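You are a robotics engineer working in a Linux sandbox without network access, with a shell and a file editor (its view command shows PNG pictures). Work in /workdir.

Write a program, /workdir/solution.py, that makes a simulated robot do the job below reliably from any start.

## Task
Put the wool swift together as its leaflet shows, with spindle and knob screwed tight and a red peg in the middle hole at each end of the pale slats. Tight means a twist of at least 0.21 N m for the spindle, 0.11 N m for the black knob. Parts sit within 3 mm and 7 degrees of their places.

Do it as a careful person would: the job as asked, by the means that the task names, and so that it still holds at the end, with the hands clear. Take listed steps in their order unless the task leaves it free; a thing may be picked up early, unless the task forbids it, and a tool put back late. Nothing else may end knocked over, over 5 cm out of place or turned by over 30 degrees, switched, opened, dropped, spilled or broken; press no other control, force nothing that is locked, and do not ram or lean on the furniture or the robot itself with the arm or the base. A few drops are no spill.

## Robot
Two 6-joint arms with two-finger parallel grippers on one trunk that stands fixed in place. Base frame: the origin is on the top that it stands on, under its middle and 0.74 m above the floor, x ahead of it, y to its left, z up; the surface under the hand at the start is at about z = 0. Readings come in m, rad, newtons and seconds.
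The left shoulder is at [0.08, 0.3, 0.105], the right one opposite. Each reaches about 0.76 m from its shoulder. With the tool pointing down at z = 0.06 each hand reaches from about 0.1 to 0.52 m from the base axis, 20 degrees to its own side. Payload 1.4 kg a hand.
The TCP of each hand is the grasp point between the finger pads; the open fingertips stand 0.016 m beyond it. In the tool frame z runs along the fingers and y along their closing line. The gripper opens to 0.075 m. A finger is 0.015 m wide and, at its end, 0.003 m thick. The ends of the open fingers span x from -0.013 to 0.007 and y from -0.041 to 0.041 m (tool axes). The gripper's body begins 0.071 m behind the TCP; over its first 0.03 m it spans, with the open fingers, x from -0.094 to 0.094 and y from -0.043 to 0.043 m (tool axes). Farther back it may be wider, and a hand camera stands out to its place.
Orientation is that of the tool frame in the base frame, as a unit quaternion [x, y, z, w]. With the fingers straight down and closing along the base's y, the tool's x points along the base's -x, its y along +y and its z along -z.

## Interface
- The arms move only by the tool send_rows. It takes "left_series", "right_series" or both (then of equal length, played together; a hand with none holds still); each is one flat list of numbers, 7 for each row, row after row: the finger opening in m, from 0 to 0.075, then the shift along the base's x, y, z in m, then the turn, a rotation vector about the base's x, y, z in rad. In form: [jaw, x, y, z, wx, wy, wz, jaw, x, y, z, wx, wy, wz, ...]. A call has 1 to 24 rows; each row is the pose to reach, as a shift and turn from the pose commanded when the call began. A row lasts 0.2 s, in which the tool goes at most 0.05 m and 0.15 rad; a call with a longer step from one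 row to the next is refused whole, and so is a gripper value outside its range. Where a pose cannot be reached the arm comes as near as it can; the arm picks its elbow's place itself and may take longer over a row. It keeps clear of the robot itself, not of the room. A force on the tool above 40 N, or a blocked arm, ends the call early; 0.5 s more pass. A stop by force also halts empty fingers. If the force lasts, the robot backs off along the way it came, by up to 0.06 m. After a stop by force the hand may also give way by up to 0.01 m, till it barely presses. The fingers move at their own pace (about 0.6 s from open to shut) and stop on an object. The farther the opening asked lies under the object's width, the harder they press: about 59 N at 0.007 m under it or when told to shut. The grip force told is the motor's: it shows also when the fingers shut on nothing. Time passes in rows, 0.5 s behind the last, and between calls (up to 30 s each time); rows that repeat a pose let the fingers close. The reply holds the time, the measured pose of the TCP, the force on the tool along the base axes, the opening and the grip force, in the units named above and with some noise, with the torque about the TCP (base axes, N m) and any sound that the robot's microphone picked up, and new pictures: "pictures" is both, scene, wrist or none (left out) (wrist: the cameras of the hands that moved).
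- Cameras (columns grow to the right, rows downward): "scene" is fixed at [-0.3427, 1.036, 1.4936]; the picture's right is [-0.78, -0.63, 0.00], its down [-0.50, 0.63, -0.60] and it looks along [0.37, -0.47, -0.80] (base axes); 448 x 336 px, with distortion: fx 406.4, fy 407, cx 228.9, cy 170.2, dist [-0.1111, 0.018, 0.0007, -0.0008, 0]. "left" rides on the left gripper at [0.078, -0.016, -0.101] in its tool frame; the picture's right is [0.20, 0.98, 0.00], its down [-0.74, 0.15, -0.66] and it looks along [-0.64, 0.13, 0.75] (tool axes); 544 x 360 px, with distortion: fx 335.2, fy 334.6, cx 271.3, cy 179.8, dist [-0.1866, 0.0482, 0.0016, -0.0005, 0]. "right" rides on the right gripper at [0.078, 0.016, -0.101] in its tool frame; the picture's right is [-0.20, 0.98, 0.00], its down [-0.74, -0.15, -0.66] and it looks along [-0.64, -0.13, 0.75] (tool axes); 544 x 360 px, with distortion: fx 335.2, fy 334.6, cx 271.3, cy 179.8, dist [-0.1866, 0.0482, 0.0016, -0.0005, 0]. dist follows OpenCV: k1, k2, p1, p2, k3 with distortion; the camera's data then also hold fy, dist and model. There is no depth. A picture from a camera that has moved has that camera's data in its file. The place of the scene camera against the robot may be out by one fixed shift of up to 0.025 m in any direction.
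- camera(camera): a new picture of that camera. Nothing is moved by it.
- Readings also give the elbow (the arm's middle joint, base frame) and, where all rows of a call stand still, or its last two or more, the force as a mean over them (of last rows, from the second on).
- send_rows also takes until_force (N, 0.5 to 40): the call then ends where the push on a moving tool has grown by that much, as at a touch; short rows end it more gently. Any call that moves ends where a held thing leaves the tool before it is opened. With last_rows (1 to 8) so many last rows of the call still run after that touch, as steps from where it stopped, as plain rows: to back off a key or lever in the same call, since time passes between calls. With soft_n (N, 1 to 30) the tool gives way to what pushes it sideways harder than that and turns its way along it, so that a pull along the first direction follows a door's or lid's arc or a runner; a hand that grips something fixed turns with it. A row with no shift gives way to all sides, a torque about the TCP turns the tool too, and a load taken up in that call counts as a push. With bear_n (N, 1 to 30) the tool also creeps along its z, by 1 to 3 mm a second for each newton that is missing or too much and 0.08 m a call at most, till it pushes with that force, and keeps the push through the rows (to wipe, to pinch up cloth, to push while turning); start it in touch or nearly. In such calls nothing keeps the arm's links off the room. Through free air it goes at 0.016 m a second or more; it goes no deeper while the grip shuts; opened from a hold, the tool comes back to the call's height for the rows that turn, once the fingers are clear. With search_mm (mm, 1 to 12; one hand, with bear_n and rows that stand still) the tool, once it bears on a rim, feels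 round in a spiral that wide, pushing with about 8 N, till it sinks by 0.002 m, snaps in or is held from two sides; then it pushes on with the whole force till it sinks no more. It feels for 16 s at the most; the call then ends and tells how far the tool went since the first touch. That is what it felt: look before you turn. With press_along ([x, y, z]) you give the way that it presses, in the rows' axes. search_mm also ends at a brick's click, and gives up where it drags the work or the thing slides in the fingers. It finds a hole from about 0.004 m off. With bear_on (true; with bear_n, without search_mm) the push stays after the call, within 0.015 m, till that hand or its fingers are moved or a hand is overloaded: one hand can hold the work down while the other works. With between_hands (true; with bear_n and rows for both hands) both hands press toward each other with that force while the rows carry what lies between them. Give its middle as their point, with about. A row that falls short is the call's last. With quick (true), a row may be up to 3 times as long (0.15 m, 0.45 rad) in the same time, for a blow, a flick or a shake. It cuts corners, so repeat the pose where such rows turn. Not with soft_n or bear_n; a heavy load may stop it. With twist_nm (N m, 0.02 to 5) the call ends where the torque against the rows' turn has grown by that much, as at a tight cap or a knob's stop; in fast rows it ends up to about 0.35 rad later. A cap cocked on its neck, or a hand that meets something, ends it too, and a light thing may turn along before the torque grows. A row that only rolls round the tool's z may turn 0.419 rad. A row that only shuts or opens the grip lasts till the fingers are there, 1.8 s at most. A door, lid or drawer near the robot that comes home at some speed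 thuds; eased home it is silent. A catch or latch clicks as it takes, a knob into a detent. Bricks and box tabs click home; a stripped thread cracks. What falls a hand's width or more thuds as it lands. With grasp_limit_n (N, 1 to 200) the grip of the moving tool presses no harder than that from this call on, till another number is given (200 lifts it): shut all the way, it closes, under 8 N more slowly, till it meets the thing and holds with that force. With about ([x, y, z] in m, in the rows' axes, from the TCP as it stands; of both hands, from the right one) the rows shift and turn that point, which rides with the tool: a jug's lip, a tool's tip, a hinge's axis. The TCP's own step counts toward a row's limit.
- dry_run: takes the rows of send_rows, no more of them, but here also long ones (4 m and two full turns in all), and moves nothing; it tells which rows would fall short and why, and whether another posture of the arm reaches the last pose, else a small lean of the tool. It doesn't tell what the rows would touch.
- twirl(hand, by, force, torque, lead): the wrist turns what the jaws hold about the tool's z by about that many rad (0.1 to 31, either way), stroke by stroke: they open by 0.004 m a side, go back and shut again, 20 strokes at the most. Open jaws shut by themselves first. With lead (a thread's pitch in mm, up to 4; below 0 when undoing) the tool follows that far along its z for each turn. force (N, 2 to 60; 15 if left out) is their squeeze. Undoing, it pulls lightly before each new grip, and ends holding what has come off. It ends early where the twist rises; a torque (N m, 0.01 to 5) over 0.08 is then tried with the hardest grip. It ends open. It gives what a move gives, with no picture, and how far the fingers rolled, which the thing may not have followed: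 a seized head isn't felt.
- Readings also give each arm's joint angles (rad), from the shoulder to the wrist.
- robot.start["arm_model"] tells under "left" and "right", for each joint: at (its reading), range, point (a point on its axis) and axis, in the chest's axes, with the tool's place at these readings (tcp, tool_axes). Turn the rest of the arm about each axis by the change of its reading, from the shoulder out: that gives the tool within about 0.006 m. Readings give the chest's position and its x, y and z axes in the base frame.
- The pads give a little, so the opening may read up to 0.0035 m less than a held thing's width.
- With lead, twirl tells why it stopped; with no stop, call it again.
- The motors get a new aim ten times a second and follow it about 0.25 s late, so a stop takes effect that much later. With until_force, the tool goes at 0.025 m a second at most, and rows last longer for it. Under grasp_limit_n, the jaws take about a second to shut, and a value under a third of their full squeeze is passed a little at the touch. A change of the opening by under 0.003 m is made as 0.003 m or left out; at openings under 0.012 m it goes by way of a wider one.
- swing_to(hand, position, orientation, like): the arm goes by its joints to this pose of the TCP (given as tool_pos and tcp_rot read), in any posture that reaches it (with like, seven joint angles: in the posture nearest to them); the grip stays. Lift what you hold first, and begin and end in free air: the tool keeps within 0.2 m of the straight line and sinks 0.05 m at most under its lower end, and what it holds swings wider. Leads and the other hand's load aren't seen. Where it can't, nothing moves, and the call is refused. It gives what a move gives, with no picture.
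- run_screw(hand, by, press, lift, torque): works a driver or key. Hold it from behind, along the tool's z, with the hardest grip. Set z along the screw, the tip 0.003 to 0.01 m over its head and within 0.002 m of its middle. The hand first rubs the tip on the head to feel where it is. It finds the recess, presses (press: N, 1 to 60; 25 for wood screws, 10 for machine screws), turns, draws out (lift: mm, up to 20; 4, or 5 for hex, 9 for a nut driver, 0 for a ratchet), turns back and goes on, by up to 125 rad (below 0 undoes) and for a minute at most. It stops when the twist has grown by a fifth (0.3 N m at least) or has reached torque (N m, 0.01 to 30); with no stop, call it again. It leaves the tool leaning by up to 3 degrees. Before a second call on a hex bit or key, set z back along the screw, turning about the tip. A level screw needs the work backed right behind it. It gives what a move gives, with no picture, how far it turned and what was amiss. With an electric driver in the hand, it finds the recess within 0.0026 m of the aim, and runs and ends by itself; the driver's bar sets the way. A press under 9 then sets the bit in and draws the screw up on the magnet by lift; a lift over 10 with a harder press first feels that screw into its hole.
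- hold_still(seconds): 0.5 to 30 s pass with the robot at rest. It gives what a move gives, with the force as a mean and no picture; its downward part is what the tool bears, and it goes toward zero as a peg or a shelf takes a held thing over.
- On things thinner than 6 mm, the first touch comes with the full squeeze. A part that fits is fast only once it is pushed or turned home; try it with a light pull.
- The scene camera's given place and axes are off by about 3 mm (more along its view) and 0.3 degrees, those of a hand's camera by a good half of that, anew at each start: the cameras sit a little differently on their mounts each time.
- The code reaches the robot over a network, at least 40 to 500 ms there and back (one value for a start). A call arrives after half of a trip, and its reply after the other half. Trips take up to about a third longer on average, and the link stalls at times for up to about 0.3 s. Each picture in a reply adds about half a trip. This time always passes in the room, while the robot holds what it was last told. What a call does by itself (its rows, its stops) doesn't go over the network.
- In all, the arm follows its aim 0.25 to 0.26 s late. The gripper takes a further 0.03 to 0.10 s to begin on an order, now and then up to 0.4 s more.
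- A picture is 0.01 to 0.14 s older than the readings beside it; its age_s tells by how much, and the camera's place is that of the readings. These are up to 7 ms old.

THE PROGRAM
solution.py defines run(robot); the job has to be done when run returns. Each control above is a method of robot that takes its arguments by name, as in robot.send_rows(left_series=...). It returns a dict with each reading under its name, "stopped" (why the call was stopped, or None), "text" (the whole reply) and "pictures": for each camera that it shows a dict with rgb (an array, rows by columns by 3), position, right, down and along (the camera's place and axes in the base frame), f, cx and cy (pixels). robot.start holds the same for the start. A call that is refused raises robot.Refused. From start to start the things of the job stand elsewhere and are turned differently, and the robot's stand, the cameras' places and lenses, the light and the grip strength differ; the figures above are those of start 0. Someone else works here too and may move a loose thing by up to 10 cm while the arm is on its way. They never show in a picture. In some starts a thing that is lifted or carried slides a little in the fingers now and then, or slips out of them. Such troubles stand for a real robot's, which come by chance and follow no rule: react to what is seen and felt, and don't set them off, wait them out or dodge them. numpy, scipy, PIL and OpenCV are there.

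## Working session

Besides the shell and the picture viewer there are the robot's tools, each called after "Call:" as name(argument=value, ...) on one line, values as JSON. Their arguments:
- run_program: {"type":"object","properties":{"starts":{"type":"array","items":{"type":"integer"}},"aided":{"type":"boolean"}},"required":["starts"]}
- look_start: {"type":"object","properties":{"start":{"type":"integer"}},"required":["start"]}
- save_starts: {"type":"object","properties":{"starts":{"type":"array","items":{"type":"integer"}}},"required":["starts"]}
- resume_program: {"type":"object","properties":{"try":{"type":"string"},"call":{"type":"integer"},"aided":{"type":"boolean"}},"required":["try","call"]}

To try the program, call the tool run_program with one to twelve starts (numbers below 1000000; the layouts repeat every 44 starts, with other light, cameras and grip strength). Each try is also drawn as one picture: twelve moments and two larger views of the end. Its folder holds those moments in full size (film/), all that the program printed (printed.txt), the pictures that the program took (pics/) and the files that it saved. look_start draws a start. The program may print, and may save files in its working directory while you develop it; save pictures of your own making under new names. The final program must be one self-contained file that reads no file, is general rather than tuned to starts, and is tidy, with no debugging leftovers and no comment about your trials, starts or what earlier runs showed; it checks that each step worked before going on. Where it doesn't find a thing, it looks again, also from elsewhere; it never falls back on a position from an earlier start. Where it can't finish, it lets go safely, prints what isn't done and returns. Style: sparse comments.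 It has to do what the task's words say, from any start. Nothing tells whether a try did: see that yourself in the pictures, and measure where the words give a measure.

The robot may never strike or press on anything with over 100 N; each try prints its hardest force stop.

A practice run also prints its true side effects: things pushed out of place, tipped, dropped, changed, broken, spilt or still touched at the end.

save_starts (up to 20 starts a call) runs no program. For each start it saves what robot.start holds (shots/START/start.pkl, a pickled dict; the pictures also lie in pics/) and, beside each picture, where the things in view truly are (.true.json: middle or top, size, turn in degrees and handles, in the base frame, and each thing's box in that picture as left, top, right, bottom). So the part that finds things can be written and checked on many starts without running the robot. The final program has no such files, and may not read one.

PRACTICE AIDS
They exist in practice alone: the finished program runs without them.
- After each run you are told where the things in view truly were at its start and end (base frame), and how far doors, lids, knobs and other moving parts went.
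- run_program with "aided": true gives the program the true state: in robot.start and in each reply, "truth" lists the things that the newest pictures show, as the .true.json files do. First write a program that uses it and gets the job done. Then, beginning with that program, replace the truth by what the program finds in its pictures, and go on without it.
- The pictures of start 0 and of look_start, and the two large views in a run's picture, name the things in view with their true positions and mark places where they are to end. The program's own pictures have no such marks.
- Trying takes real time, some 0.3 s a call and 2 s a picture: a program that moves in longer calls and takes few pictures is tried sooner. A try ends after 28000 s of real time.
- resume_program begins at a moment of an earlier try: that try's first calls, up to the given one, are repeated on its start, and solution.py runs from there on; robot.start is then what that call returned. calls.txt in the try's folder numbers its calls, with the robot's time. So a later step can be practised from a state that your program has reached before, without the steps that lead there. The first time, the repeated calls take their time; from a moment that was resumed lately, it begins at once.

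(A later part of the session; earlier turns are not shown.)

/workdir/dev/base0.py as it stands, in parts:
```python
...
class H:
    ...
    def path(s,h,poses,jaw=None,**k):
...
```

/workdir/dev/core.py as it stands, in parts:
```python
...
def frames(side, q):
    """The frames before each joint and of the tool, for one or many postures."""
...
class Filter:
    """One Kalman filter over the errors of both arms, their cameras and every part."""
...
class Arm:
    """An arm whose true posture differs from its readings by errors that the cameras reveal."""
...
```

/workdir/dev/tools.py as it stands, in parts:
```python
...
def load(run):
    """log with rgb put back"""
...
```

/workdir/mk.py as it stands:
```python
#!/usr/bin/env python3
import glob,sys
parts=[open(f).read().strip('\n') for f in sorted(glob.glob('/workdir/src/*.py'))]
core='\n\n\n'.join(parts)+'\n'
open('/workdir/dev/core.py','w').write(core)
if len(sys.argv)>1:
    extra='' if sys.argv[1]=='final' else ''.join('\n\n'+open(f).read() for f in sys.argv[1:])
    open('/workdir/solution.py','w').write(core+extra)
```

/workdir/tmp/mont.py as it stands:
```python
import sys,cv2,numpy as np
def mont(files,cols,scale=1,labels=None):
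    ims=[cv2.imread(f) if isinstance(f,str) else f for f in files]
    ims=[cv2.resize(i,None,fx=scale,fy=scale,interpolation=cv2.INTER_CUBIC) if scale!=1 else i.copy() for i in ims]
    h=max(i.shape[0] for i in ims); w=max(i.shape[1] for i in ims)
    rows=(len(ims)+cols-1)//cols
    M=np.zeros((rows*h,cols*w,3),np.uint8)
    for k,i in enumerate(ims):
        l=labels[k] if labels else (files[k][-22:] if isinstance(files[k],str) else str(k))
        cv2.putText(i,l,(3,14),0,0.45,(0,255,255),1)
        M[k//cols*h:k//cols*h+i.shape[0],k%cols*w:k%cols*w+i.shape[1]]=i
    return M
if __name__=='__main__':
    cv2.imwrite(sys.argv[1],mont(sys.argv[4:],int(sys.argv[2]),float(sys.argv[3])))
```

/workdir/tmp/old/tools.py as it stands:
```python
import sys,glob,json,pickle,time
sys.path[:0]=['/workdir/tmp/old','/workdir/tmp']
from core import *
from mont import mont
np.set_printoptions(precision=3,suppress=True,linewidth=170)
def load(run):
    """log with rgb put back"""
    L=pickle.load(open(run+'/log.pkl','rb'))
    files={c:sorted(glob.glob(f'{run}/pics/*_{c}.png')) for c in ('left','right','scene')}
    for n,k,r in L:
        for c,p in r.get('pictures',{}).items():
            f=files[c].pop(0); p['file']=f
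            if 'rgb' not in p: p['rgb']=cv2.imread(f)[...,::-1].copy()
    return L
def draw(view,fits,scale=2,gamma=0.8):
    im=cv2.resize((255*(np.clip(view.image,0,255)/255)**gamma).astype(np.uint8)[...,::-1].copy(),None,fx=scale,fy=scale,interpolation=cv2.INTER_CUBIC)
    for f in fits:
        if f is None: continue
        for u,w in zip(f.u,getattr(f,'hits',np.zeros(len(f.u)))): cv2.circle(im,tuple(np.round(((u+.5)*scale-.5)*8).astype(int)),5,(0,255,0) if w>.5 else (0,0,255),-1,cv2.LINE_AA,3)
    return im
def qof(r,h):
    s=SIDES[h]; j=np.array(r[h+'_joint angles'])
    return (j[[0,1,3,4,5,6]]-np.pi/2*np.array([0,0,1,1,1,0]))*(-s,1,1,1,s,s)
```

```bash
cd /workdir && cat src/07_plan.py src/08_motion.py dev/harness.py
```

```text
# ---------------------------------------------------------------- planning

# Rows of balls across a finger: z, radius, the x of the rearmost, how many.
FINGER = [(14.4, 1.5, -4, 3), (8, 2, -10, 3), (0, 2.7, -17, 4), (-10, 3.8, -25, 5), (-22, 6.5, -34, 5),
          (-37, 9.5, -52, 5), (-57, 12, -84, 6)]
REACH = np.array([0.4, 0.4, 0.35, 0.25, 0.2, 0.17])


@functools.lru_cache
def hand_balls(side, gap):
    balls = [(x, s * (gap / MM / 2 + r), z, r + max(-z, 0) / 20) for s in (-1, 1)
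             for z, r, back, n in FINGER for x in np.linspace(back, 6.5 - r, n)]
    balls += [(x, y, -80, 22) for x in (-77, -54, -31, -9) for y in (-30, 0, 30)]
    balls += [(-50, 0, -115, 42), (-44, 0, -165, 38), (80, -16 * side, -108, 23), (50, -12 * side, -114, 18),
              (18, -6 * side, -117, 20)]
    return np.array(balls) * MM


def lowest(T, balls):
    """The height of the lowest of some balls, for many poses."""
    return (T[:, 2, :3] @ balls[:, :3].T + T[:, 2, 3:] - balls[:, 3]).min(1)


def rest_posture(arm):
    return np.array([70 * DEG * arm.side, -0.1, -0.2, -0.25, 0, 0])


class Space:
    """The obstacles for one arm, with the other as it stands or as it will be parked."""

    # The robot refuses to take its arms nearer to each other than about this.
    GUARD = 0.045

    def __init__(self, world, arm, but=(), extra=(), parked=False):
        self.arm, self.clutter, other = arm, world.clutter, world.other(arm)
        self.boxes = world.boxes(but) + STAND.placed(np.eye(4)) + list(extra)
        limbs = other.limbs(rest_posture(other) if parked else other.posture)
        self.boxes += HAND_CAMERA.placed(limbs[-1][1])
        limbs += [(HAND, raised(other.T, -0.04))] * bool(other.load and not parked)
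        self.neighbour = [box for shape, T in limbs for box in shape.placed(T)]
        self.wall = world.leaflet.T[0, 3] + 0.195 if world.leaflet.known else 0.64

    def distance(self, P, boxes, radii=0.0, limit=0.07):
        d = self.wall - P[..., 0]
        if self.clutter is not None:
            cell = np.moveaxis((P - TABLE[0, 0] - Z * CELL) / (2 * CELL), -1, 0)
            d = np.minimum(d, ndimage.map_coordinates(self.clutter, cell, order=1, mode="nearest"))
        return np.minimum(d - radii, clearance(P, boxes, radii, limit))

    def room(self, q, balls, others=True, floor=0.0, limit=0.035):
        """The least distance to an obstacle in each posture, for the arm and the balls at its tool."""
        F = self.arm.stand @ frames(self.arm.side, q)

        def at(i, points):
            return points @ F[:, i, :3, :3].transpose(0, 2, 1) + F[:, i, None, :3, 3]

        hand = at(6, balls[:, :3])
        links = np.hstack([at(2, np.outer([0, -0.06, -0.12], Z)), at(3, np.outer(np.arange(5) * -0.05, X))])
        P, radii = np.hstack([hand, links]), np.r_[balls[:, 3], np.full(8, 0.048)]
        d = np.minimum(self.distance(P, self.boxes, radii, limit), P[..., 2] - floor - radii)
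        if others:
            d = np.minimum(d, clearance(P, self.neighbour, radii + self.GUARD * (radii > 0.0105), limit))
        own = clearance((hand - F[:, 2, None, :3, 3]) @ F[:, 2, :3, :3], UPPER_ARM.placed(np.eye(4)), balls[:, 3], limit)
        return np.minimum(d.min(1), own.min(1))

    def detours(self, ends, balls, scatter, rng, n=600):
        """Postures round about the way between two; they keep a load level and mostly low."""
        arm, t = self.arm, np.clip(rng.uniform(-0.08, 1.08, (n, 1)), 0, 1)
        tools = arm.stand @ forward(arm.side, ends)
        via = ends[0] + t * (ends[1] - ends[0]) + rng.normal(0, scatter, (n, 6)) * rng.uniform(0, 1, (n, 1))
        T = arm.stand @ forward(arm.side, via)
        via += rng.uniform(0, 1, (n, 1)) * rng.uniform((0, -0.7, -0.4, 0, 0, 0), (0, 0, 0.2, 0.5, 0, 0), (n, 6))
        if arm.load:
            for tool, up in zip(T, unit((1 - t) * tools[0, 2, :3] + t * tools[1, 2, :3])):
                tool[:3, :3] = between(tool[:3, :3] @ up, Z) @ tool[:3, :3]
            floors = rng.choice([0.024, lowest(tools, balls).max() + 0.005], n)
            T[:, 2, 3] += floors + rng.exponential(0.2 * scatter, n) - lowest(T, balls)
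            via = np.where(rng.random((n, 1)) > scatter - 0.15, arm.solve(T), via)
        exits = [T for step in (0.02, 0.04, 0.07) for T in (raised(tools, step), tools @ pose(-Z * step))]
        via = np.vstack([arm.solve(np.vstack(exits)), via])
        return via[arm.leeway(via) > 0.05]

    def route(self, goal, balls, rng):
        """Postures that lead to the goal in straight joint moves, as wide of things as its ends allow."""
        arm = self.arm
        ends = np.array([arm.posture, goal])
        tight = self.room(ends, balls) - 0.002

        def free(q):
            away = norm((q[:, None] - ends) * REACH, axis=2)
            return self.room(q, balls) >= np.minimum((tight + 0.25 * np.maximum(away - 0.01, 0)).min(1), margin)

        @functools.cache
        def joined(a, b):
            q = np.linspace(a, b, 3 + int(norm(np.subtract(a, b) * REACH) / 0.008))
            return free(q[2::5]).all() and free(q).all()

        def height(q):
            T = arm.stand @ forward(arm.side, q) @ arm.load.local
            return (T[..., 2, :3] @ arm.load.shape.balls[:, :3].T + T[..., 2, 3:]).max(-1)

        for margin, scatter in ((0.02, 0.15), (0.02, 0.35), (0.013, 0.3), (0.009, 0.4), (0.006, 0.5)):
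            joined.cache_clear()
            if not arm.load and joined(*map(tuple, ends)):
                return list(ends)
            via = self.detours(ends, balls, scatter, rng)
            nodes = np.vstack([ends, via[free(via)][:90]])
            costs = norm((nodes[:, None] - nodes) * REACH, axis=2)
            if arm.load:
                tops = height(nodes)
                costs *= 0.3 + (tops[:, None] + tops + 4 * height((nodes[:, None] + nodes) / 2)) / 0.3
            costs += 0.05
            for _ in range(700):
                lengths, onward = dijkstra(costs, indices=1, return_predecessors=True)
                if np.isinf(lengths[0]):
                    break
                path = [0]
                while path[-1] != 1:
                    path.append(onward[path[-1]])
                for a, b in zip(path, path[1:]):
                    if not joined(tuple(nodes[a]), tuple(nodes[b])):
                        costs[a, b] = costs[b, a] = np.inf
                        break
                else:
                    return list(nodes[path])
        raise Blocked("there is no free way for the %s arm" % arm.name)


def vantages(world, arm, point, distance, but=()):
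    """Postures from which the hand camera has a free view of a point, each with its cost and line of sight."""
    grid = np.array(list(itertools.product(np.arange(24) * np.pi / 12, (0.2, 0.45, 0.7, 0.9, 1.1),
                                           distance * np.array([1, 1.15, 1.3, 1.5, 1.8]))))
    tools = np.array([pose(R=downward(yaw, lean - 0.45)) for yaw, lean, _ in grid])
    sights = tools[:, :3, :3] @ arm.camera.local[:3, :3] @ unit(np.array([0, -0.25, 1]))
    eyes = point - sights * grid[:, 2:]
    tools[:, :3, 3] = eyes - tools[:, :3, :3] @ arm.camera.local[:3, 3]
    q = arm.solve(tools)
    ok = np.flatnonzero(arm.leeway(q) > 0.1)
    ok = ok[Space(world, arm, [arm.load]).room(q[ok], hand_balls(arm.side, 0.075)) > 0.03] if len(ok) else ok
    solids = np.vstack([world.other(arm).solids()] + [body.shape.solids @ inv(body.T)
                                                      for body in world.bodies() if body not in but])
    around = point + np.vstack([AROUND[::2] * 0.012, (0, 0, 0), Z * 0.015])
    costs = [grid[i, 2] / distance + 3 * hidden(solids @ pose(eyes[i]), around - eyes[i], 0.002).mean()
             + 0.3 * abs(grid[i, 1] - 0.8) + 0.3 * norm((q[i] - arm.posture) * REACH) for i in ok]
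    return [(costs[k], q[ok[k]], sights[ok[k]]) for k in np.argsort(costs)]


Grasp = namedtuple("Grasp", "tool width cost")
Hold = namedtuple("Hold", "cost arm grasp pick place gap parting")


@functools.cache
def grasps(shape):
    """Tool poses in a part's axes, with the width between the fingers and a cost."""
    def at(x, z, pitch, depth, width, cost, roll=0):
        R = turn(X * roll * DEG) @ downward(0, pitch)
        return Grasp(pose((x * MM, 0, z * MM), R) @ pose(-Z * depth * MM), width * MM, cost)

    if shape is DISC:
        return [at(0, z, pitch, 12, 40, 2 * abs(pitch - 0.1)) for pitch, z in
                ((0, 5.8), (0.2, 6.3), (0.4, 6.8), (0.6, 7), (0.8, 7), (1, 7), (-0.25, 6.8), (1.3, 4.5), (-1.2, 4.5))]
    if shape is KNOB:
        return [at(0, 19, pitch, 8, 32, 2 * min(abs(pitch), 1))
                for pitch in (0, 0.2, 0.4, 0.6, 0.8, -0.3, -0.8, 1.57, -1.57, 2.3, -2.3, 3.14)]
    if shape is SPINDLE:
        return [at(0, z, pitch, depth, width, cost + 0.5 * abs(pitch - 0.3))
                for z, depth, width, cost in ((28, 6, 32, 0), (58, 8, 10, 1))
                for pitch in (-3, -2.5, -2, -1.57, -1.2, -1, -0.85, -0.7, -0.5, 0, 0.3, 0.5, 0.7, 0.85, 1, 1.2, 1.57, 2)]
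    if shape is PEG:
        # The head is thicker than the shank, so it has to stay outside the fingers.
        return ([at(0, z, pitch, 2, 16, abs(z - 55) / 40 + abs(pitch + 0.6))
                 for z in (42, 55, 68) for pitch in (-0.4, -0.55, -0.7, -0.9, -1.15)]
                + [at(0, z, pitch, 10, 16, 1.5 + abs(abs(pitch) - 0.8)) for z, pitch in
                   ((60, -0.8), (60, -1.1), (60, -1.57), (35, -1.57), (80, -1.57), (45, 1.05), (60, 1.25), (70, 1.57))])
    return ([at(x, 9, pitch, 9.5 + 5 * abs(pitch), 34, cost + 1.5 * abs(pitch - 0.1))
             for x, cost in ((33, 0), (55, 0.6), (80, 2), (0, 0.5), (-45, 1.5)) for pitch in (0, 0.2, 0.4, 0.6, -0.25)]
            + [at(x, 9, pitch, depth, width, abs(x) / 40 + 2 * pitch, roll) for x in (33, -33, 70) for pitch in (0, 0.4)
               for roll, depth, width in ((90, 19, 18), (-90, 19, 18), (180, 17, 34))])


def spins(shape, T):
    """The poses that a part cannot be told from T in; a lying one keeps a level y among them."""
    if not len(shape.flanks):
        return np.array([T, T @ flat(0, 0, np.pi)])
    return np.array([T @ flat(0, 0, np.arctan2(T[2, 1], T[2, 0]) + a) for a in np.arange(24) * np.pi / 12])


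BACK, LIFT, HOVER = 0.04, 0.03, 0.015


def rate(space, body, T, lift):
    """For each grasp of a part at the pose T: the cost, tool pose and jaw opening of the best way to take it."""
    arm, options = space.arm, grasps(body.shape)
    tools = spins(body.shape, T)[None] @ np.array([grasp.tool for grasp in options])[:, None]
    q = arm.solve(np.array([tools, tools @ pose(-Z * BACK / 2), tools @ pose(-Z * BACK),
                            raised(tools, lift / 2), raised(tools, lift)]))
    leeways = arm.leeway(q).min(0)
    strain = 3 * ramp(leeways, 0.3, 0.05) + 0.15 * q[0, ..., 5] ** 2 + 0.8 * q[0, ..., 4] ** 2
    strain += 12 * np.maximum(norm(tools[..., :2, 3] - foot(arm.side)[:2], axis=-1) - 0.45, 0)
    strain[(leeways < 0.05) | (abs(tools[..., 2, 1]) > 0.95) | (tools[..., 2, 2] > 0.1)] = np.inf
    costs, gaps, each = np.full(leeways.shape, np.inf), np.zeros(leeways.shape), np.arange(len(options))
    ranks, widths = strain.argsort(1).argsort(1), np.array([grasp.width for grasp in options])
    near = copy.copy(space)
    near.boxes = space.boxes + body.shape.placed(T)
    for (first, last), width, (spare, cost) in itertools.product(
            ((0, 1), (1, 5), (5, 24)), set(widths), ((0.02, 0), (0.011, 0.8), (0.006, 2))):
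        i, j = np.nonzero((ranks >= first) & (ranks < last) & (widths == width)[:, None]
                          & (costs.min(1)[:, None] > strain + cost + 0.5))
        balls = hand_balls(arm.side, width + spare)
        high = lowest(tools[i, j], balls) > 0.0005
        i, j = i[high], j[high]
        if len(i):
            room = np.vstack([near.room(q[:3, i, j].reshape(-1, 6), balls, True, -0.004, 0.006).reshape(3, -1),
                              space.room(q[3:, i, j].reshape(-1, 6), balls, True, -0.004, 0.006).reshape(2, -1)]).min(0)
            total = np.where(room > 0.0012, strain[i, j] + cost + 4 * ramp(room, 0.005, 0), np.inf)
            gaps[i, j] = np.where(total < costs[i, j], width + spare, gaps[i, j])
            costs[i, j] = np.minimum(total, costs[i, j])
    best = costs.argmin(1)
    return costs[each, best], tools[each, best], gaps[each, best]


def ratings(world, body, T, lift=LIFT, gone=(), ghost=()):
    """Both arms' ratings of a part's grasps at T, with some bodies gone and some boxes added."""
    return [rate(Space(world, arm, [body, *gone], ghost, True), body, T, lift) for arm in world.arms]


def holds(world, body, picks, places):
    """The ways for either arm to take a part from one rated pose to another, the best first."""
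    found = [Hold(pick[0][i] + place[0][i] + grasp.cost, arm, grasp, pick[1][i], place[1][i], pick[2][i], place[2][i])
             for arm, pick, place in zip(world.arms, picks, places) for i, grasp in enumerate(grasps(body.shape))]
    return sorted((hold for hold in found if np.isfinite(hold.cost)), key=lambda hold: hold.cost)


def cheapest(found):
    return found[0].cost if found else np.inf


def stroke(space, grip):
    """The widest clockwise sweep of headings, up to half a turn, in which a hand can grip a point from above."""
    arm = space.arm
    yaws = np.arctan2(*(grip - foot(arm.side))[1::-1]) + np.linspace(1.85, -1.85, 38)
    tools = np.array([pose(grip, downward(yaw)) for yaw in yaws])
    q = arm.solve(tools)
    ok = (arm.leeway(q) > 0.09) & (arm.leeway(arm.solve(raised(tools, 0.006))) > 0.06)
    if ok.any():
        ok[ok] = space.room(q[ok], hand_balls(arm.side, 0.056)) > 0.003
    runs = [yaws[part] for part, in ndimage.find_objects(ndimage.label(ok)[0])]
    run = max(runs, key=len, default=yaws[:1])
    spare = max(len(run) - 32, 0) // 2
    return run[spare], run[spare:spare + 32][-1]
# ---------------------------------------------------------------- moving

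class Driver:
    """Sends the arms along paths of true postures, leading each joint by what its friction holds back."""

    SAG = np.array([0, 6, 2, 0, 0, 0]) * MM
    DRAG = np.array([7, 14, 13, 12, 11, 11]) * MM
    STIFFNESS = np.array([80, 80, 80, 10, 10, 10])

    def __init__(self, robot, world):
        self.robot, self.world = robot, world
        for arm in world.arms:
            arm.jaw, arm.drag = 0.075, self.DRAG.copy()
            arm.doubt = np.tile(np.diag([0.0, 0.003 ** 2]), (6, 1, 1))
            self.relax(arm)

    def call(self, name, **options):
        try:
            reply = getattr(self.robot, name)(**options)
        except self.robot.Refused as refusal:
            raise Trouble("the robot refused a move: %s" % refusal) from None
        self.world.read(reply)
        return reply

    def look(self, arm):
        picture = self.robot.camera(camera=arm.name)["pictures"][arm.name]
        return self.world.develop(arm, picture)

    def aims(self, arm, postures, push=0.0):
        """The commands that take the joints through some postures, and how far each ran since it turned."""
        aims, run, last = [], np.zeros(6), arm.q
        for posture, push in zip(postures, np.broadcast_to(push, len(postures))):
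            step = posture - arm.bend(posture - arm.posture + arm.q) - last
            step *= abs(step) > 0.001
            run, last = step + run * (run * step >= 0), last + step
            bearing = push and push * jacobian(arm.side, last, forward(arm.side, last)[:3, 3])[2] / self.STIFFNESS
            aims.append(np.clip(last - self.SAG + arm.drag * np.sign(run) - bearing, LOW + 0.03, HIGH - 0.03))
        return aims, run

    def send(self, aims, **options):
        """Plays rows of commanded postures, for one arm or both; returns the reply and whether all ran."""
        paths = np.array([[arm.aim, *rows] for arm, rows in aims.items()]).transpose(1, 0, 2)
        rows, pace = [], 0.3 if options.get("quick") else 0.8
        for a, b in zip(paths, paths[1:]):
            n = int(max(self.strides(arm.side, *ends) for arm, *ends in zip(aims, a, b)) * pace) + 1
            rows += list(np.linspace(a, b, n + 1)[1:])
        for first in range(0, len(rows), 24):
            series = {}
            for arm, path in zip(aims, np.array(rows[first:first + 24]).transpose(1, 0, 2)):
                start, arm.aim = forward(arm.side, arm.aim), path[-1]
                series[arm.name + "_series"] = [
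                    float(v) for T in forward(arm.side, path)
                    for v in (arm.jaw, *(T - start)[:3, 3], *rotvec(T[:3, :3] @ start[:3, :3].T))]
            reply = self.call("send_rows", **series, **options)
            if reply["stopped"] or "out of reach" in reply["text"]:
                for arm in aims:
                    self.relax(arm)
                return reply, False
        return reply, True

    @staticmethod
    def strides(side, a, b):
        """How many rows a straight joint move takes at a brisk pace."""
        T = forward(side, np.linspace(a, b, 9))
        turns = norm(rotvec(T[1:, :3, :3] @ T[:-1, :3, :3].transpose(0, 2, 1)), axis=1)
        return 8 * max(norm(np.diff(T[:, :3, 3], axis=0), axis=1).max() / 0.038, turns.max() / 0.115)

    def relax(self, arm):
        """Takes the command to be where the arm rests, when it is not known."""
        arm.aim = arm.q - self.SAG
        arm.doubt[:, 0, 0] += 0.015 ** 2

    def follow(self, paths, touching=False, push=0.0, **options):
        """Moves along rows of postures; in the air it learns from where the joints come to rest."""
        plans = {arm: self.aims(arm, path, push) for arm, path in paths.items()}
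        before = {arm: arm.q for arm in paths}
        reply, done = self.send({arm: aims + aims[-1:] for arm, (aims, _) in plans.items()}, **options)
        if not done:
            raise Stopped(reply["stopped"] or "a pose was out of reach")
        for arm, (aims, run) in plans.items():
            way = np.sign(run) * (abs(run) > 0.009)
            arm.miss, arm.way = arm.q - (aims[-1] + self.SAG - arm.drag * way), way
            if not touching:
                gone = min(norm(arm.q - before[arm]), 1)
                P = arm.doubt + np.diag([0.0007 ** 2 + 0.012 ** 2 * gone, 0.003 ** 2 * gone])
                H = np.c_[abs(way), -way]
                PH = np.einsum("nij,nj->ni", P, H)
                K = PH / ((PH * H).sum(1) + 0.0025 ** 2 + (0.004 * gone) ** 2)[:, None]
                arm.doubt = P - K[:, :, None] * PH[:, None]
                arm.aim = arm.aim + K[:, 0] * arm.miss
                arm.drag = np.clip(arm.drag + K[:, 1] * arm.miss, 0.003, 0.03)
        return reply

    def paced(self, sides, corners, speed=1.0):
        """Rows along straight joint moves, easing in and out of each, for one or more arms at once."""
        rows = []
        for a, b in zip(corners, corners[1:]):
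            n = int(max(map(self.strides, sides, a, b)) / speed) + 2
            pace = np.minimum(np.minimum(np.arange(n) + 1, n - np.arange(n)) / 2, 1)
            rows += [np.add(a, t * np.subtract(b, a)) for t in np.cumsum(pace) / pace.sum()]
        return np.array(rows).transpose(1, 0, 2)

    def swing(self, goals):
        arms = list(goals)
        rows = self.paced([arm.side for arm in arms], [[arm.posture for arm in arms], list(goals.values())])
        self.follow(dict(zip(arms, rows)))

    def balls(self, arm):
        balls = hand_balls(arm.side, arm.gap if arm.load else max(arm.gap, arm.jaw))
        if arm.load:
            held = arm.load.shape.balls
            balls = np.vstack([balls, np.c_[apply(arm.load.local, held[:, :3]), held[:, 3]]])
        return balls

    def posture(self, arm, T):
        q = arm.solve(T)
        if np.min(arm.leeway(q)) < 0:
            raise Trouble("the %s hand cannot reach that far" % arm.name)
        return q

    def travel(self, arm, goal):
        """Goes round the obstacles to a posture."""
        corners = Space(self.world, arm, [arm.load]).route(goal, self.balls(arm), self.world.rng)
        self.follow({arm: self.paced([arm.side], [[q] for q in corners], 0.8 if arm.load else 1)[0]})

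    def straight(self, arm, T, step):
        shift, spin = (T - arm.T)[:3, 3], rotvec(T[:3, :3] @ arm.T[:3, :3].T)
        n = int(max(norm(shift) / step, norm(spin) / step / 4)) + 1
        return self.posture(arm, np.array([pose(arm.T[:3, 3] + shift * t, turn(spin * t) @ arm.T[:3, :3])
                                           for t in np.r_[np.arange(1, n), n - 0.25, n] / n]))

    def line(self, arm, T, step=0.012, **options):
        return self.follow({arm: self.straight(arm, T, step)}, **options)

    def jaws(self, arm, opening, **options):
        arm.jaw = float(np.clip(opening, 0, 0.075))
        self.send({arm: [arm.aim]}, **options)
import gzip, pickle, time, os, traceback, sys
np.set_printoptions(precision=2, suppress=True, linewidth=170)
class Logged:
    def __init__(s, robot, n=0):
        s.robot, s.start, s.Refused, s.n = robot, robot.start, robot.Refused, n
        s.log = [('start', {}, s.strip(robot.start))]; s.f = open('dbg.txt', 'w', buffering=1); s.t = robot.start.get('time_s', 0)
    def strip(s, r): return {k: ({c: {a: b for a, b in p.items() if a != 'rgb'} for c, p in v.items()} if k == 'pictures' else v) for k, v in r.items()}
    def __getattr__(s, name):
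        def call(**k):
            r = getattr(s.robot, name)(**k); s.n += 1; s.log.append((name, k, s.strip(r))); s.t = r.get('time_s', s.t)
            extra = [l for l in r.get('text', '').split('\n') if l and not l.startswith(('left_', 'right_', 'chest', 'time_s', 'left joints allow', 'right joints allow', 'truth', 'picture', 'head pan'))]
            if name != 'camera' and (extra or r['stopped']): s.say('  <', name, r['stopped'], ' | '.join(extra)[:500])
            return r
        return call
    def say(s, *a): print(f'{s.n:3d} {s.t:5.0f}', *[round(x, 4) if isinstance(x, float) else x for x in a], file=s.f)
R = None
Scout.note = lambda self, *a: R.say(*a)
def _done(self, what):
    self.tried = []; R.say('DONE', what); where(self); checkpoint(self, str(R.n))
Builder.done = _done
_observe = World.observe
def observe(self, view, but=()):
    seen = _observe(self, view, but); observe.n += 1
    R.say(f'v{observe.n}', view.arm.name[0], ' '.join(f"{'' if b in seen else '!'}{'M' if hasattr(f,'moved') else ''}{b.name[:3]}:{f.count},{f.support:.2f},{f.tint:.1f},{f.surprise:.0f}" for b, f in view.fits.items() if f and (b not in seen and f.count > 40 or f.surprise > 15 or hasattr(f,'moved') or f.support < 0.75 and f.count > 40) and b.name != 'leaflet'))
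    im = cv2.resize((255 * (np.clip(view.image, 0, 255) / 255) ** 0.8).astype(np.uint8)[..., ::-1].copy(), None, fx=2, fy=2, interpolation=cv2.INTER_CUBIC)
    for f in view.fits.values():
        if f:
            for u, w in zip(f.u, f.hits): cv2.circle(im, tuple(np.round(((u + .5) * 2 - .5) * 8).astype(int)), 7, (0, 255, 0) if w > .5 else (0, 0, 255), -1, cv2.LINE_AA, 3)
    cv2.imwrite(f'v{observe.n:03d}.jpg', im, [cv2.IMWRITE_JPEG_QUALITY, 85])
    R.fits.append((R.n, view.arm.name, view.T, view.arm.q.copy(), view.arm.play.copy(), view.arm.T, [(b.name, b in seen, f.T, f.information) for b, f in view.fits.items() if f]))
    return seen
observe.n = 0
World.observe = observe
_look = Driver.look
def dlook(self, arm):
    view = _look(self, arm); w = self.world
    keep = w.clutter, w.heights; w.clutter = w.heights = None
    class P(pickle.Pickler):
        def persistent_id(s, o): return plain(o)
    pic = dict(R.log[-1][2]['pictures'][arm.name], rgb=cv2.imencode('.jpg', view.rgb, [cv2.IMWRITE_JPEG_QUALITY, 98, cv2.IMWRITE_JPEG_SAMPLING_FACTOR, cv2.IMWRITE_JPEG_SAMPLING_FACTOR_444])[1])
    reply, w.reply = w.reply, None
    with gzip.open(f'w{R.n:04d}.gz', 'wb', 1) as f: P(f).dump((arm.name, pic, w))
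    w.clutter, w.heights = keep; w.reply = reply
    return view
Driver.look = dlook
SHAPES = {k: v for k, v in globals().items() if isinstance(v, Shape)}
def plain(o):
    if isinstance(o, Shape): return ('shape', next(k for k, v in SHAPES.items() if v is o))
    if o is R: return ('robot', '')
    if isinstance(o, (View, Sighting)): return ('none', '')
    if isinstance(o, type) and o.__name__ in globals() and globals()[o.__name__] is o and o.__module__ == Shape.__module__: return ('class', o.__name__)
def checkpoint(job, tag):
    class P(pickle.Pickler):
        def persistent_id(s, o): return plain(o)
    with open(f'ck_{tag}.pkl', 'wb') as f: P(f).dump((R.n, job))
    R.say('CHECKPOINT', tag, R.n)
def restore(path):
    class U(pickle.Unpickler):
        def persistent_load(s, p): return {'shape': SHAPES, 'class': globals(), 'robot': {'': R}, 'none': {'': None}}[p[0]][p[1]]
    n, job = U(open(path, 'rb')).load()
    if R: R.n = n
    return job
def where(job):
    R.say(' '.join(f"{b.name[:3]}{(b.T[:3, 3] * 1000).round().astype(int).tolist()}" for b in job.world.bodies() if not b.seat).replace(', ', ','))
def run(robot):
    global R
    R = Logged(robot); R.fits = []; t0 = time.time()
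    try: main(R)
    except Exception:
        R.say(" | ".join(f"{f.name}:{f.lineno}" for f in traceback.extract_tb(sys.exc_info()[2])), traceback.format_exc().splitlines()[-1]); print(traceback.format_exc().splitlines()[-1][:200])
    finally:
        pickle.dump(R.log, open('log.pkl', 'wb')); pickle.dump(R.fits, open('fits.pkl', 'wb'))
        R.say('real', round(time.time() - t0), 'cpu', round(time.process_time()))
```

```bash
cd /workdir && cat src/03_shapes.py; cat dev/g1.py; ls runs | tail -30; cat dbg; cat tmp/ed.py; cat dev/full.py
```

```text
# ---------------------------------------------------------------- shapes (given in mm)

AROUND = np.array([turn(Z * a) @ X for a in np.arange(12) * np.pi / 6])


class Shape:
    """Edges to look for, and a bulk of rounded boxes: middle, half size, corner radius."""

    def __init__(self, colour, boxes):
        self.colour, self.boxes = colour, np.array(boxes, float).reshape(-1, 7) * MM
        # An edge sample: point, tangent, both face normals, sharp, in the part's colour, faceted.
        self.edges, self.flanks = np.zeros((0, 15)), np.zeros((0, 6))
        # The poses that it can rest in, and those from which it tips over into a better one.
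        self.rests, self.tips = [np.eye(4)], []
        self.solids, balls = np.zeros((len(self.boxes), 14, 4)), [np.zeros((0, 4))]
        for planes, (middle, half, (r,)) in zip(self.solids, (np.split(b, [3, 6]) for b in self.boxes)):
            planes[:, :3] = np.vstack([AROUND, Z, -Z])
            reach = np.r_[abs(AROUND) @ (half - r) + 0.966 * r, half[2], half[2]]
            planes[:, 3] = -reach - planes[:, :3] @ middle
            size = half.min()
            if r > size:
                grid = np.vstack([AROUND * (r - size), (0, 0, 0)])
            else:
                grid = np.array(list(itertools.product(*(
                    np.linspace(size - h, h - size, min(1 + int(1.5 * (h - size) / size + 0.9), 15))
                    for h in half))))
            balls.append(np.c_[grid + middle, np.full(len(grid), size)])
        self.balls = np.vstack(balls)

    def add(self, *columns):
        n = len(columns[0])
        rows = np.hstack([np.broadcast_to(c, (n, 3)) for c in columns])
        self.edges = np.vstack([self.edges, rows * np.r_[MM, MM, MM, np.ones(12)]])

    def line(self, a, b, n1, n2, step=3):
        n = max(1, round(norm(b - a) / step))
        self.add(a + np.outer((np.arange(n) + 0.5) / n, b - a), unit(b - a), n1, n2, (1, 1, 0))

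    def ring(self, x, y, z, r, n1, n2, flags=(1, 1, 0)):
        a = np.linspace(0, 2 * np.pi, max(16, int(3 * r)), endpoint=False)
        out = np.c_[np.cos(a), np.sin(a), 0 * a]
        self.add(out * r + (x, y, z), np.cross(Z, out), out * n1[0] + Z * n1[1],
                 out * n2[0] + Z * n2[1], flags)

    def hole(self, x, y, z, r, up=1):
        self.ring(x, y, z, r, (0, up), (0, up))

    def prism(self, section, half_width, step=3):
        """The edges of an outline in x and z, counterclockwise, drawn out along y."""
        corners = np.array([(x, 0, z) for x, z in section], float)
        sides = np.roll(corners, -1, 0) - corners
        normals = unit(np.cross(Y, sides))
        for i, (a, side) in enumerate(zip(corners, sides)):
            for y in (-Y, Y):
                self.line(a + y * half_width, a + side + y * half_width, normals[i], y, step)
            if side @ normals[i - 1] < 0:
                self.line(a - Y * half_width, a + Y * half_width, normals[i - 1], normals[i], step)
        return self

    def rolled(self, degrees):
        """The pose, rolled about x, in which it just touches the table."""
        R = turn(X * degrees * DEG)
        points = self.edges[:, :3] @ R.T
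        return pose((0, -points[:, 1].mean(), -points[:, 2].min()), R)

    def middle(self, T):
        return apply(T, self.balls[:, :3].mean(0))

    def placed(self, T):
        return [(inv(T @ pose(box[:3])), box[3:6], box[6]) for box in self.boxes]

    def outline(self, eye):
        """The edge samples that face the eye, and which of them lie on the silhouette."""
        rows = [self.edges]
        r, z, nr, nz, tinted, faceted = self.flanks.T
        c = (nr * r - nz * (eye[2] - z)) / (nr * np.hypot(*eye[:2]) + 1e-12)
        for way in (-1, 1):
            a = np.arctan2(eye[1], eye[0]) + way * np.arccos(np.clip(c, -1, 1))
            out = np.c_[np.cos(a), np.sin(a), 0 * a]
            normal = out * nr[:, None] + np.outer(nz, Z)
            rows.append(np.c_[out * r[:, None] + np.outer(z, Z), np.outer(nr, Z) - out * nz[:, None],
                              normal, normal, 0 * a, tinted, faceted][abs(c) < 0.95])
        E = np.vstack(rows)
        sight = unit(eye - E[:, :3])
        a, b = (sight * E[:, 6:9]).sum(1), (sight * E[:, 9:12]).sum(1)
        rim = (a * b < 0) | (np.arange(len(E)) >= len(self.edges))
        keep = np.where(E[:, 12] > 0, np.maximum(a, b) > 0.08, rim)
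        return E[keep], rim[keep]


def clearance(points, boxes, radii=0.0, limit=9.0):
    """The distance from balls to the nearest box, up to a limit; a box is its inverse pose, half size and radius."""
    P = np.ascontiguousarray(points.reshape(-1, 3).T, np.float32)
    radii = np.broadcast_to(radii, points.shape[:-1]).astype(np.float32).ravel()
    nearest, low, high = np.full(len(radii), limit, np.float32), P - radii - limit, P + radii + limit
    for Ti, half, r in boxes:
        middle, size = -Ti[:3, 3] @ Ti[:3, :3], half @ abs(Ti[:3, :3])
        i = np.flatnonzero(((low < np.float32(middle + size)[:, None]) & (high > np.float32(middle - size)[:, None])).all(0))
        if len(i):
            x, y, z = abs(Ti[:3, :3] @ P[:, i] + Ti[:3, 3:]) - (half - (r, r, 0))[:, None]
            d = np.sqrt(np.maximum(x, 0) ** 2 + np.maximum(y, 0) ** 2) + np.minimum(np.maximum(x, y), 0) - r
            d = np.sqrt(np.maximum(d, 0) ** 2 + np.maximum(z, 0) ** 2) + np.minimum(np.maximum(d, z), 0)
            nearest[i] = np.minimum(nearest[i], d - radii[i])
    return nearest.reshape(points.shape[:-1])


def slat(colour, length, notch_up, bore, holes=()):
    h, n = length / 2, 17.6
    low = 0 if notch_up else 9
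    shape = Shape(colour, [(s * (h + n) / 2, 0, 9, (h - n) / 2, 17, 9, 0) for s in (-1, 1)]
                  + [(0, 0, low + 4.5, n, 17, 4.5, 0)])
    section = [(-h, 0), (h, 0), (h, 18), (n, 18), (n, 9), (-n, 9), (-n, 18), (-h, 18)]
    shape.prism(section if notch_up else [(x, 18 - z) for x, z in section[::-1]], 17)
    shape.hole(0, 0, low + 9, bore / 2)
    shape.hole(0, 0, low, bore / 2, -1)
    for x in holes:
        for side, up in itertools.product((-1, 1), (-1, 1)):
            shape.hole(side * x, 0, 9 + 9 * up, 5.5, up)
    shape.rests += [shape.rolled(90), shape.rolled(180)]
    shape.tips = [shape.rolled(35), shape.rolled(111)]
    return shape


def turned(colour, profile, barrels, steel=0, faceted=99):
    """A round part from its profile (radius, height) and barrels (radius, bottom, top)."""
    shape = Shape(colour, [(0, 0, (a + b) / 2, r, r, (b - a) / 2, r) for r, a, b in barrels])
    points = np.array(profile, float)
    steps = np.diff(points, axis=0)
    normals = unit(steps[:, ::-1] * (1, -1))
    for i in range(1, len(steps)):
        r, z = points[i]
        flags = (r > steel, r > faceted)
        if steps[i] @ normals[i - 1] < 0:
            shape.ring(0, 0, z, r, normals[i - 1], normals[i], (normals[i] @ normals[i - 1] < 0.5, *flags))
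        n = round(steps[i, 1] / 2)
        rows = [(*(points[i] + steps[i] * (k + 0.5) / n) * MM, *normals[i], *flags) for k in range(n)]
        shape.flanks = np.vstack([shape.flanks] + rows)
    return shape


def fingers(gap):
    """The edges of the fingers that their own camera sees."""
    shape = Shape("black", [])
    for s in (-1, 1):
        pad, tip, neck, root, knee, heel = (np.array(
            [(6.23, 1.7, 15.63), (6.23, 2.8, 15.63), (6.23, 7.6, -11.67), (6.23, 21.47, -45),
             (-23, 1.06, -1), (-42.54, 1.06, -30)]) + Y * gap / MM / 2) * (1, s, 1)
        shape.line(pad, (pad + tip) / 2, X, Z, 0.2)
        shape.line(tip + 0.06 * (neck - tip), neck, X, Y * s, 1.5)
        shape.line(neck, root, X, Y * s, 1.5)
        shape.line(knee, heel, -Y * s, -X, 1.5)
    return shape


def hand_solids(gap):
    """What the gripper hides from its own camera."""
    tip = [(7, 0, 17), (-5, 0, 17), (7, 3.7, 17)]
    neck = [(7, 8.4, -11), (-31, 0, -11), (7, 0, -11), (-31, 5, -11)]
    root = [(7, 24.5, -50), (7, 25, -70), (7, 0, -70), (-65, 0, -62), (-65, 15, -62), (-65, 0, -70)]
    lumps = [(np.array(lump) * MM + Y * gap / 2) * (1, s, 1)
             for s in (-1, 1) for lump in (tip + neck, neck + root)]
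    lumps.append(np.array(list(itertools.product((-90, 8), (-65, 65), (-61, -90)))) * MM)
    return np.array([np.resize(np.unique(ConvexHull(lump).equations.round(6), axis=0), (14, 4))
                     for lump in lumps])


BASE = slat("dark", 280, True, 8.3)
CROSS = slat("dark", 280, False, 10)
LOWER = slat("pale", 340, True, 11, (90, 122, 154))
UPPER = slat("pale", 340, False, 11, (90, 122, 154))
SPINDLE = turned("dark", [(0, 0), (2.8, 0), (4, 1.2), (4, 15), (15.3, 15), (16.3, 16), (16.3, 40), (15.3, 41),
                          (5, 41), (5, 77), (4, 78), (4, 86.8), (2.8, 88), (0, 88)],
                 [(4, 0, 15), (16.3, 15, 41), (5, 41, 78), (4, 78, 88)], steel=6, faceted=15)
DISC = turned("white", [(0, 0), (20, 0), (20, 9), (0, 9)], [(20, 0, 9)])
DISC.hole(0, 0, 9, 5.5)
DISC.hole(0, 0, 0, 5.5, -1)
KNOB = turned("black", [(0, 0), (11, 0), (11, 10), (15.7, 10), (15.7, 26.5), (14.2, 28), (0, 28)],
              [(11, 0, 10), (15.7, 10, 26.5)], faceted=14)
PEG = turned("red", [(0, 0), (4, 0), (5, 1), (5, 16), (8, 16), (8, 96), (11, 101), (11, 106), (7, 110), (0, 110)],
             [(5, 0, 16), (8, 16, 110), (11, 101, 106)])
BLOCK = Shape("pale", [(0, 0, 13, 80, 52, 13, 0)]).prism([(-80, 0), (80, 0), (80, 26), (-80, 26)], 52)
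BLOCK_PEGS = [flat(x * MM, y * MM, 0, 10 * MM) for x in (1.5, 58.5) for y in (-30, 30)]
BLOCK_SPINDLE = flat(-56 * MM, 0, 0, 11 * MM)
LEAFLET = Shape("white", [(70, 0, 148.5, 70, 210, 148.5, 0)])
for ends, outward in (([(0, -210, 0), (0, 210, 0)], -Z), ([(0, -210, 297), (0, 210, 297)], Z),
                      ([(0, -210, 0), (0, -210, 297)], -Y), ([(0, 210, 0), (0, 210, 297)], Y)):
    LEAFLET.line(*np.array(ends, float), -X, unit(X + 0.2 * outward), 8)


def lying(height, middle, slope=0.0):
    return pose(Z * height * MM, turn(Y * (np.pi / 2 - slope))) @ pose(-Z * middle * MM)


LEAFLET.rests = [pose(R=turn(Y * 26.8 * DEG))]
SPINDLE.rests = [lying(16, 28)]
PEG.rests = [lying(9.6, 62, 0.035)]
KNOB.rests += [KNOB.rolled(90), KNOB.rolled(180)]
DISC.rests, DISC.tips = [np.eye(4), DISC.rolled(90)], [DISC.rolled(40)]

UPPER_ARM = Shape(None, [(0, 0, -110, 40, 45, 150, 30)])
FOREARM = Shape(None, [(-125, 0, -5, 165, 42, 45, 0)])
HAND = Shape(None, [(-44, 0, -150, 45, 45, 70, 45), (-44, 0, -75, 54, 62, 32, 0), (-25, 0, -14, 33, 52, 30, 0)])
HAND_CAMERA = Shape(None, [(45, 0, -110, 55, 35, 20, 0)])
STAND = Shape(None, [(0, 0, 40, 60, 60, 40, 60), (-15, 0, 400, 45, 45, 400, 45)]
              + [box for y in (-300, 300) for box in ((60, y, 6, 37, 101, 6, 0), (62, y, 70, 50, 50, 70, 50))])
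def main(robot):
    world = World(robot.start); rng = np.random.default_rng(1); out = []
    def axis(side, q):
        F = frames(side, q)
        return np.vstack([np.linspace(F[5, :3, 3], F[6, :3, 3], 12), np.linspace(F[2, :3, 3], F[3, :3, 3], 12), np.linspace(F[3, :3, 3], F[5, :3, 3], 4)])
    def dist(a, b): return norm(axis(1, a)[:, None] - axis(-1, b)[None], axis=2).min()
    def sample(side, p):
        for _ in range(300):
            T = pose(p, downward(rng.uniform(-np.pi, np.pi), rng.uniform(-0.4, 1.0))); q = inverse(side, T)
            if leeway(q) > 0.1: return q
    while len(out) < 260:
        p = rng.uniform((0.18, -0.12, 0.03), (0.36, 0.15, 0.16))
        a = sample(1, p); b = sample(-1, p + rng.uniform((-0.06, -0.06, 0), (0.06, 0.0, 0.12)))
        if a is None or b is None or dist(a, b) > 0.085: continue
        far = np.linspace(b, b + (-0.9, -0.2, 0, 0, 0, 0), 60); far = far[leeway(far) > 0.05]
        d = np.array([dist(a, q) for q in far])
        if d.max() < 0.2: continue
        i = np.argmax(d > 0.2); j = np.flatnonzero(d[:i] < 0.09)[-1]
        QR = np.vstack([np.linspace(world.arms[1].q, far[i], 4)[1:], [far[i]] * 2, np.linspace(far[i], far[j], 20)[1:]])
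        QL = np.vstack([np.linspace(world.arms[0].q, a, 6)[1:], [a] * 19])
        series = {}
        for arm, Q in zip(world.arms, (QL, QR)):
            s = forward(arm.side, arm.q)
            series[arm.name + '_series'] = [float(v) for T in forward(arm.side, Q) for v in (0.075, *(T - s)[:3, 3], *rotvec(T[:3, :3] @ s[:3, :3].T))]
        try: r = robot.robot.dry_run(**series)
        except robot.Refused as e: r = {'text': 'REFUSED ' + str(e)}
        out.append((QL, QR, r['text']))
    pickle.dump(out, open('guard.pkl', 'wb'))
010_start27
010_start3
010_start38
010_start40
010_start9
011_start3
012_start3
013_start3
014_start3
015_start3
016_start3
017_start3
018_start3
019_start3
020_start3
021_start3
022_start3
023_start1
023_start21
023_start3
023_start8
024_start3
025_start12
025_start13
025_start22
025_start3
025_start32
025_start43
025_start5
025_start8
#!/bin/bash
# dbg [run-glob] [from-pattern] [width] [to-pattern]
d=$(ls -d /workdir/runs/${1:-}* | head -1); [ -d /workdir/runs/$1 ] && d=/workdir/runs/$1
if [ -n "${2:-}" ]; then awk -v a="$2" -v b="${4:-@@@}" '$0~a&&!s{s=1} s{print} s&&$0~b{exit}' $d/dbg.txt; else cat $d/dbg.txt; fi | sed 's/head pan, tilt: \[[^]]*\]//; s/np.float64//g; s/; the commanded pose is now.*//; s/  */ /g; s/^ //' | grep -v ' v[0-9]* [lr] $\|send_rows None $\|hold_still None $\|CHECKP' | cut -d' ' -f1,3- | cut -c1-${3:-200}
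def sub(path, old, new):
    s=open('/workdir/src/'+path).read()
    assert s.count(old)==1, (path, s.count(old), old[:60])
    open('/workdir/src/'+path,'w').write(s.replace(old,new))
def span(path, a, b, new):
    s=open('/workdir/src/'+path).read(); i=s.index(a); j=s.index(b,i) if b else len(s)
    open('/workdir/src/'+path,'w').write(s[:i]+new+s[j:])
def main(robot):
    Builder(robot).build()
```

```bash
cd /workdir && for s in 8 43 22 3 5 12 13 32; do echo "== $s"; grep -c "would meet" runs/025_start$s/dbg.txt; grep "would meet\|out of reach" runs/025_start$s/dbg.txt | head -3 | cut -c1-420; done; python3 - <<'E'
import pickle
import glob
for f in glob.glob('runs/*/guard.pkl')+glob.glob('tmp/guard*.pkl'): 
    print(f); o=pickle.load(open(f,'rb')); print(o[0][2][:600]); print(o[1][2][:600])
E
```

```text
== 8
8
440   802   < send_rows None right hand out of reach, approached as far as the arm can: row 10 (row 10: the arm would meet the robot's body; short by 0.014 m and 0.052 rad)
440   802 TROUBLE a pose was out of reach
442   805   < send_rows None right hand out of reach, approached as far as the arm can: row 2 (row 2: the arm would meet the robot's body; short by 0.007 m and 0.035 rad)
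== 43
7
 95   191   < send_rows None left hand out of reach, approached as far as the arm can: row 1 (row 1: the arm would meet the robot's body; short by 0.02 m and 0.052 rad)
 95   191 TROUBLE a pose was out of reach
 99   200   < send_rows None left hand out of reach, approached as far as the arm can: row 1 (row 1: the arm would meet the robot's body; short by 0.017 m and 0.017 rad)
== 22
0
609  1760   < send_rows None right hand out of reach, approached as far as the arm can: row 3 (row 3: joint 2 at its end (1 is at the shoulder); short by 0.03 m and 0.035 rad)
609  1760 TROUBLE a pose was out of reach
609  1760 run:2409 | main:2418 | build:2328 | persist:2129 | persist:2124 | install:2234 | mate:2007 | align:1958 | follow:1619 <run_path>.Stopped: a pose was out of reach
== 3
0
== 5
0
== 12
0
== 13
0
== 32
0
runs/024_start3/guard.pkl
every row is in reach
right hand would fall short: row 12, 13, 14, 15, 16, 17, 18, 19, 20, 21, 22, 23, 24 (row 12: the arm would meet the other arm; short by 0.005 m and 0.017 rad; another posture of the arm reaches the last pose)
```

```bash
cd /workdir && ./mk.py >/dev/null; cat dev/tools.py; cat > tmp/g2.py <<'E'
import sys; sys.path.insert(0,'dev')
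from core import *
import pickle
np.set_printoptions(precision=3, suppress=True, linewidth=170)
for s in (8,43):
    log=pickle.load(open(f'runs/025_start{s}/log.pkl','rb'))
    w=None
    for i,(n,k,r) in enumerate(log):
        if "would meet" in r.get('text',''):
            side='left' if 'left hand out' in r['text'] else 'right'
            a=Arm(Filter(),side,r); q=a.q; F=frames(a.side,q)
            print(s,i,side,q,'tool',F[6,:3,3],'wrist',F[5,:3,3],'elbow',F[2,:3,3],'z',F[6,:3,2],'x',F[6,:3,0], r[side+'_finger_gap'])
E
python3 tmp/g2.py
```

```text
import sys,glob,json,pickle,time
sys.path[:0]=['/workdir/dev','/workdir/tmp']
from core import *
from mont import mont
np.set_printoptions(precision=3,suppress=True,linewidth=170)
def load(run):
    """log with rgb put back"""
    L=pickle.load(open(run+'/log.pkl','rb'))
    files={c:sorted(glob.glob(f'{run}/pics/*_{c}.png')) for c in ('left','right','scene')}
    for n,k,r in L:
        for c,p in r.get('pictures',{}).items():
            f=files[c].pop(0); p['file']=f
            if 'rgb' not in p: p['rgb']=cv2.imread(f)[...,::-1].copy()
    return L
def draw(view,fits,scale=2,gamma=0.8):
    im=cv2.resize((255*(np.clip(view.image,0,255)/255)**gamma).astype(np.uint8)[...,::-1].copy(),None,fx=scale,fy=scale,interpolation=cv2.INTER_CUBIC)
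    for f in fits:
        if f is None: continue
        for u,w in zip(f.u,getattr(f,'hits',np.zeros(len(f.u)))): cv2.circle(im,tuple(np.round(((u+.5)*scale-.5)*8).astype(int)),5,(0,255,0) if w>.5 else (0,0,255),-1,cv2.LINE_AA,3)
    return im
def qof(r,h):
    s=SIDES[h]; j=np.array(r[h+'_joint angles'])
    return (j[[0,1,3,4,5,6]]-np.pi/2*np.array([0,0,1,1,1,0]))*(-s,1,1,1,s,s)
8 440 right [ 0.909 -0.356  0.821 -0.308 -0.116  0.754] tool [ 0.163 -0.247  0.068] wrist [ 0.16  -0.172  0.223] elbow [ 0.016 -0.357  0.352] z [-0.005 -0.194 -0.981] x [ 0.102 -0.976  0.192] 0.0521
8 442 right [ 0.938 -0.386  0.861 -0.308 -0.156  0.723] tool [ 0.16  -0.256  0.066] wrist [ 0.151 -0.176  0.218] elbow [ 0.013 -0.364  0.35 ] z [ 0.029 -0.224 -0.974] x [ 0.1   -0.969  0.226] 0.0521
8 446 right [ 0.496 -0.597  0.855 -0.329 -0.024  0.841] tool [ 0.176 -0.279  0.078] wrist [ 0.173 -0.239  0.245] elbow [-0.053 -0.361  0.323] z [ 0.075  0.013 -0.997] x [-0.232 -0.972 -0.03 ] 0.0521
8 448 right [ 0.494 -0.597  0.855 -0.328 -0.021  0.845] tool [ 0.175 -0.279  0.078] wrist [ 0.174 -0.239  0.245] elbow [-0.053 -0.361  0.323] z [ 0.072  0.015 -0.997] x [-0.229 -0.973 -0.031] 0.0521
8 450 right [ 0.494 -0.597  0.856 -0.328 -0.021  0.845] tool [ 0.175 -0.279  0.078] wrist [ 0.173 -0.239  0.245] elbow [-0.053 -0.361  0.323] z [ 0.071  0.014 -0.997] x [-0.229 -0.973 -0.03 ] 0.0521
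8 452 right [ 0.494 -0.599  0.857 -0.328 -0.021  0.846] tool [ 0.175 -0.279  0.077] wrist [ 0.173 -0.239  0.245] elbow [-0.053 -0.361  0.323] z [ 0.071  0.015 -0.997] x [-0.228 -0.973 -0.03 ] 0.0521
8 454 right [ 0.494 -0.599  0.858 -0.328 -0.021  0.846] tool [ 0.175 -0.28   0.077] wrist [ 0.173 -0.239  0.244] elbow [-0.053 -0.361  0.323] z [ 0.07   0.014 -0.997] x [-0.228 -0.973 -0.03 ] 0.0521
8 456 right [ 0.494 -0.599  0.859 -0.328 -0.021  0.846] tool [ 0.175 -0.28   0.077] wrist [ 0.173 -0.239  0.244] elbow [-0.053 -0.361  0.323] z [ 0.069  0.014 -0.997] x [-0.228 -0.973 -0.029] 0.0521
43 95 left [-0.967 -0.038  0.664 -0.876  0.068  0.152] tool [0.212 0.088 0.03 ] wrist [0.209 0.084 0.202] elbow [0.066 0.292 0.369] z [ 0.196 -0.165 -0.967] x [-0.666  0.701 -0.255] 0.0353
43 99 left [-0.967 -0.036  0.663 -0.875  0.066  0.152] tool [0.212 0.088 0.03 ] wrist [0.209 0.084 0.202] elbow [0.066 0.291 0.369] z [ 0.194 -0.164 -0.967] x [-0.667  0.701 -0.253] 0.0353
43 101 left [-0.967 -0.036  0.663 -0.875  0.066  0.152] tool [0.212 0.088 0.03 ] wrist [0.209 0.084 0.202] elbow [0.066 0.291 0.369] z [ 0.194 -0.164 -0.967] x [-0.667  0.701 -0.253] 0.0353
43 103 left [-0.967 -0.036  0.663 -0.875  0.066  0.152] tool [0.212 0.088 0.03 ] wrist [0.209 0.084 0.202] elbow [0.066 0.291 0.369] z [ 0.194 -0.164 -0.967] x [-0.667  0.701 -0.253] 0.0353
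43 105 left [-0.966 -0.036  0.663 -0.875  0.066  0.152] tool [0.212 0.088 0.03 ] wrist [0.209 0.084 0.202] elbow [0.066 0.291 0.369] z [ 0.193 -0.164 -0.967] x [-0.668  0.7   -0.253] 0.0353
43 107 left [-0.966 -0.036  0.663 -0.875  0.066  0.152] tool [0.212 0.088 0.03 ] wrist [0.209 0.084 0.202] elbow [0.066 0.291 0.369] z [ 0.193 -0.164 -0.967] x [-0.668  0.7   -0.253] 0.0353
43 109 left [-0.966 -0.036  0.663 -0.875  0.066  0.152] tool [0.212 0.088 0.03 ] wrist [0.209 0.084 0.202] elbow [0.066 0.291 0.369] z [ 0.193 -0.164 -0.967] x [-0.668  0.7   -0.253] 0.0353
```

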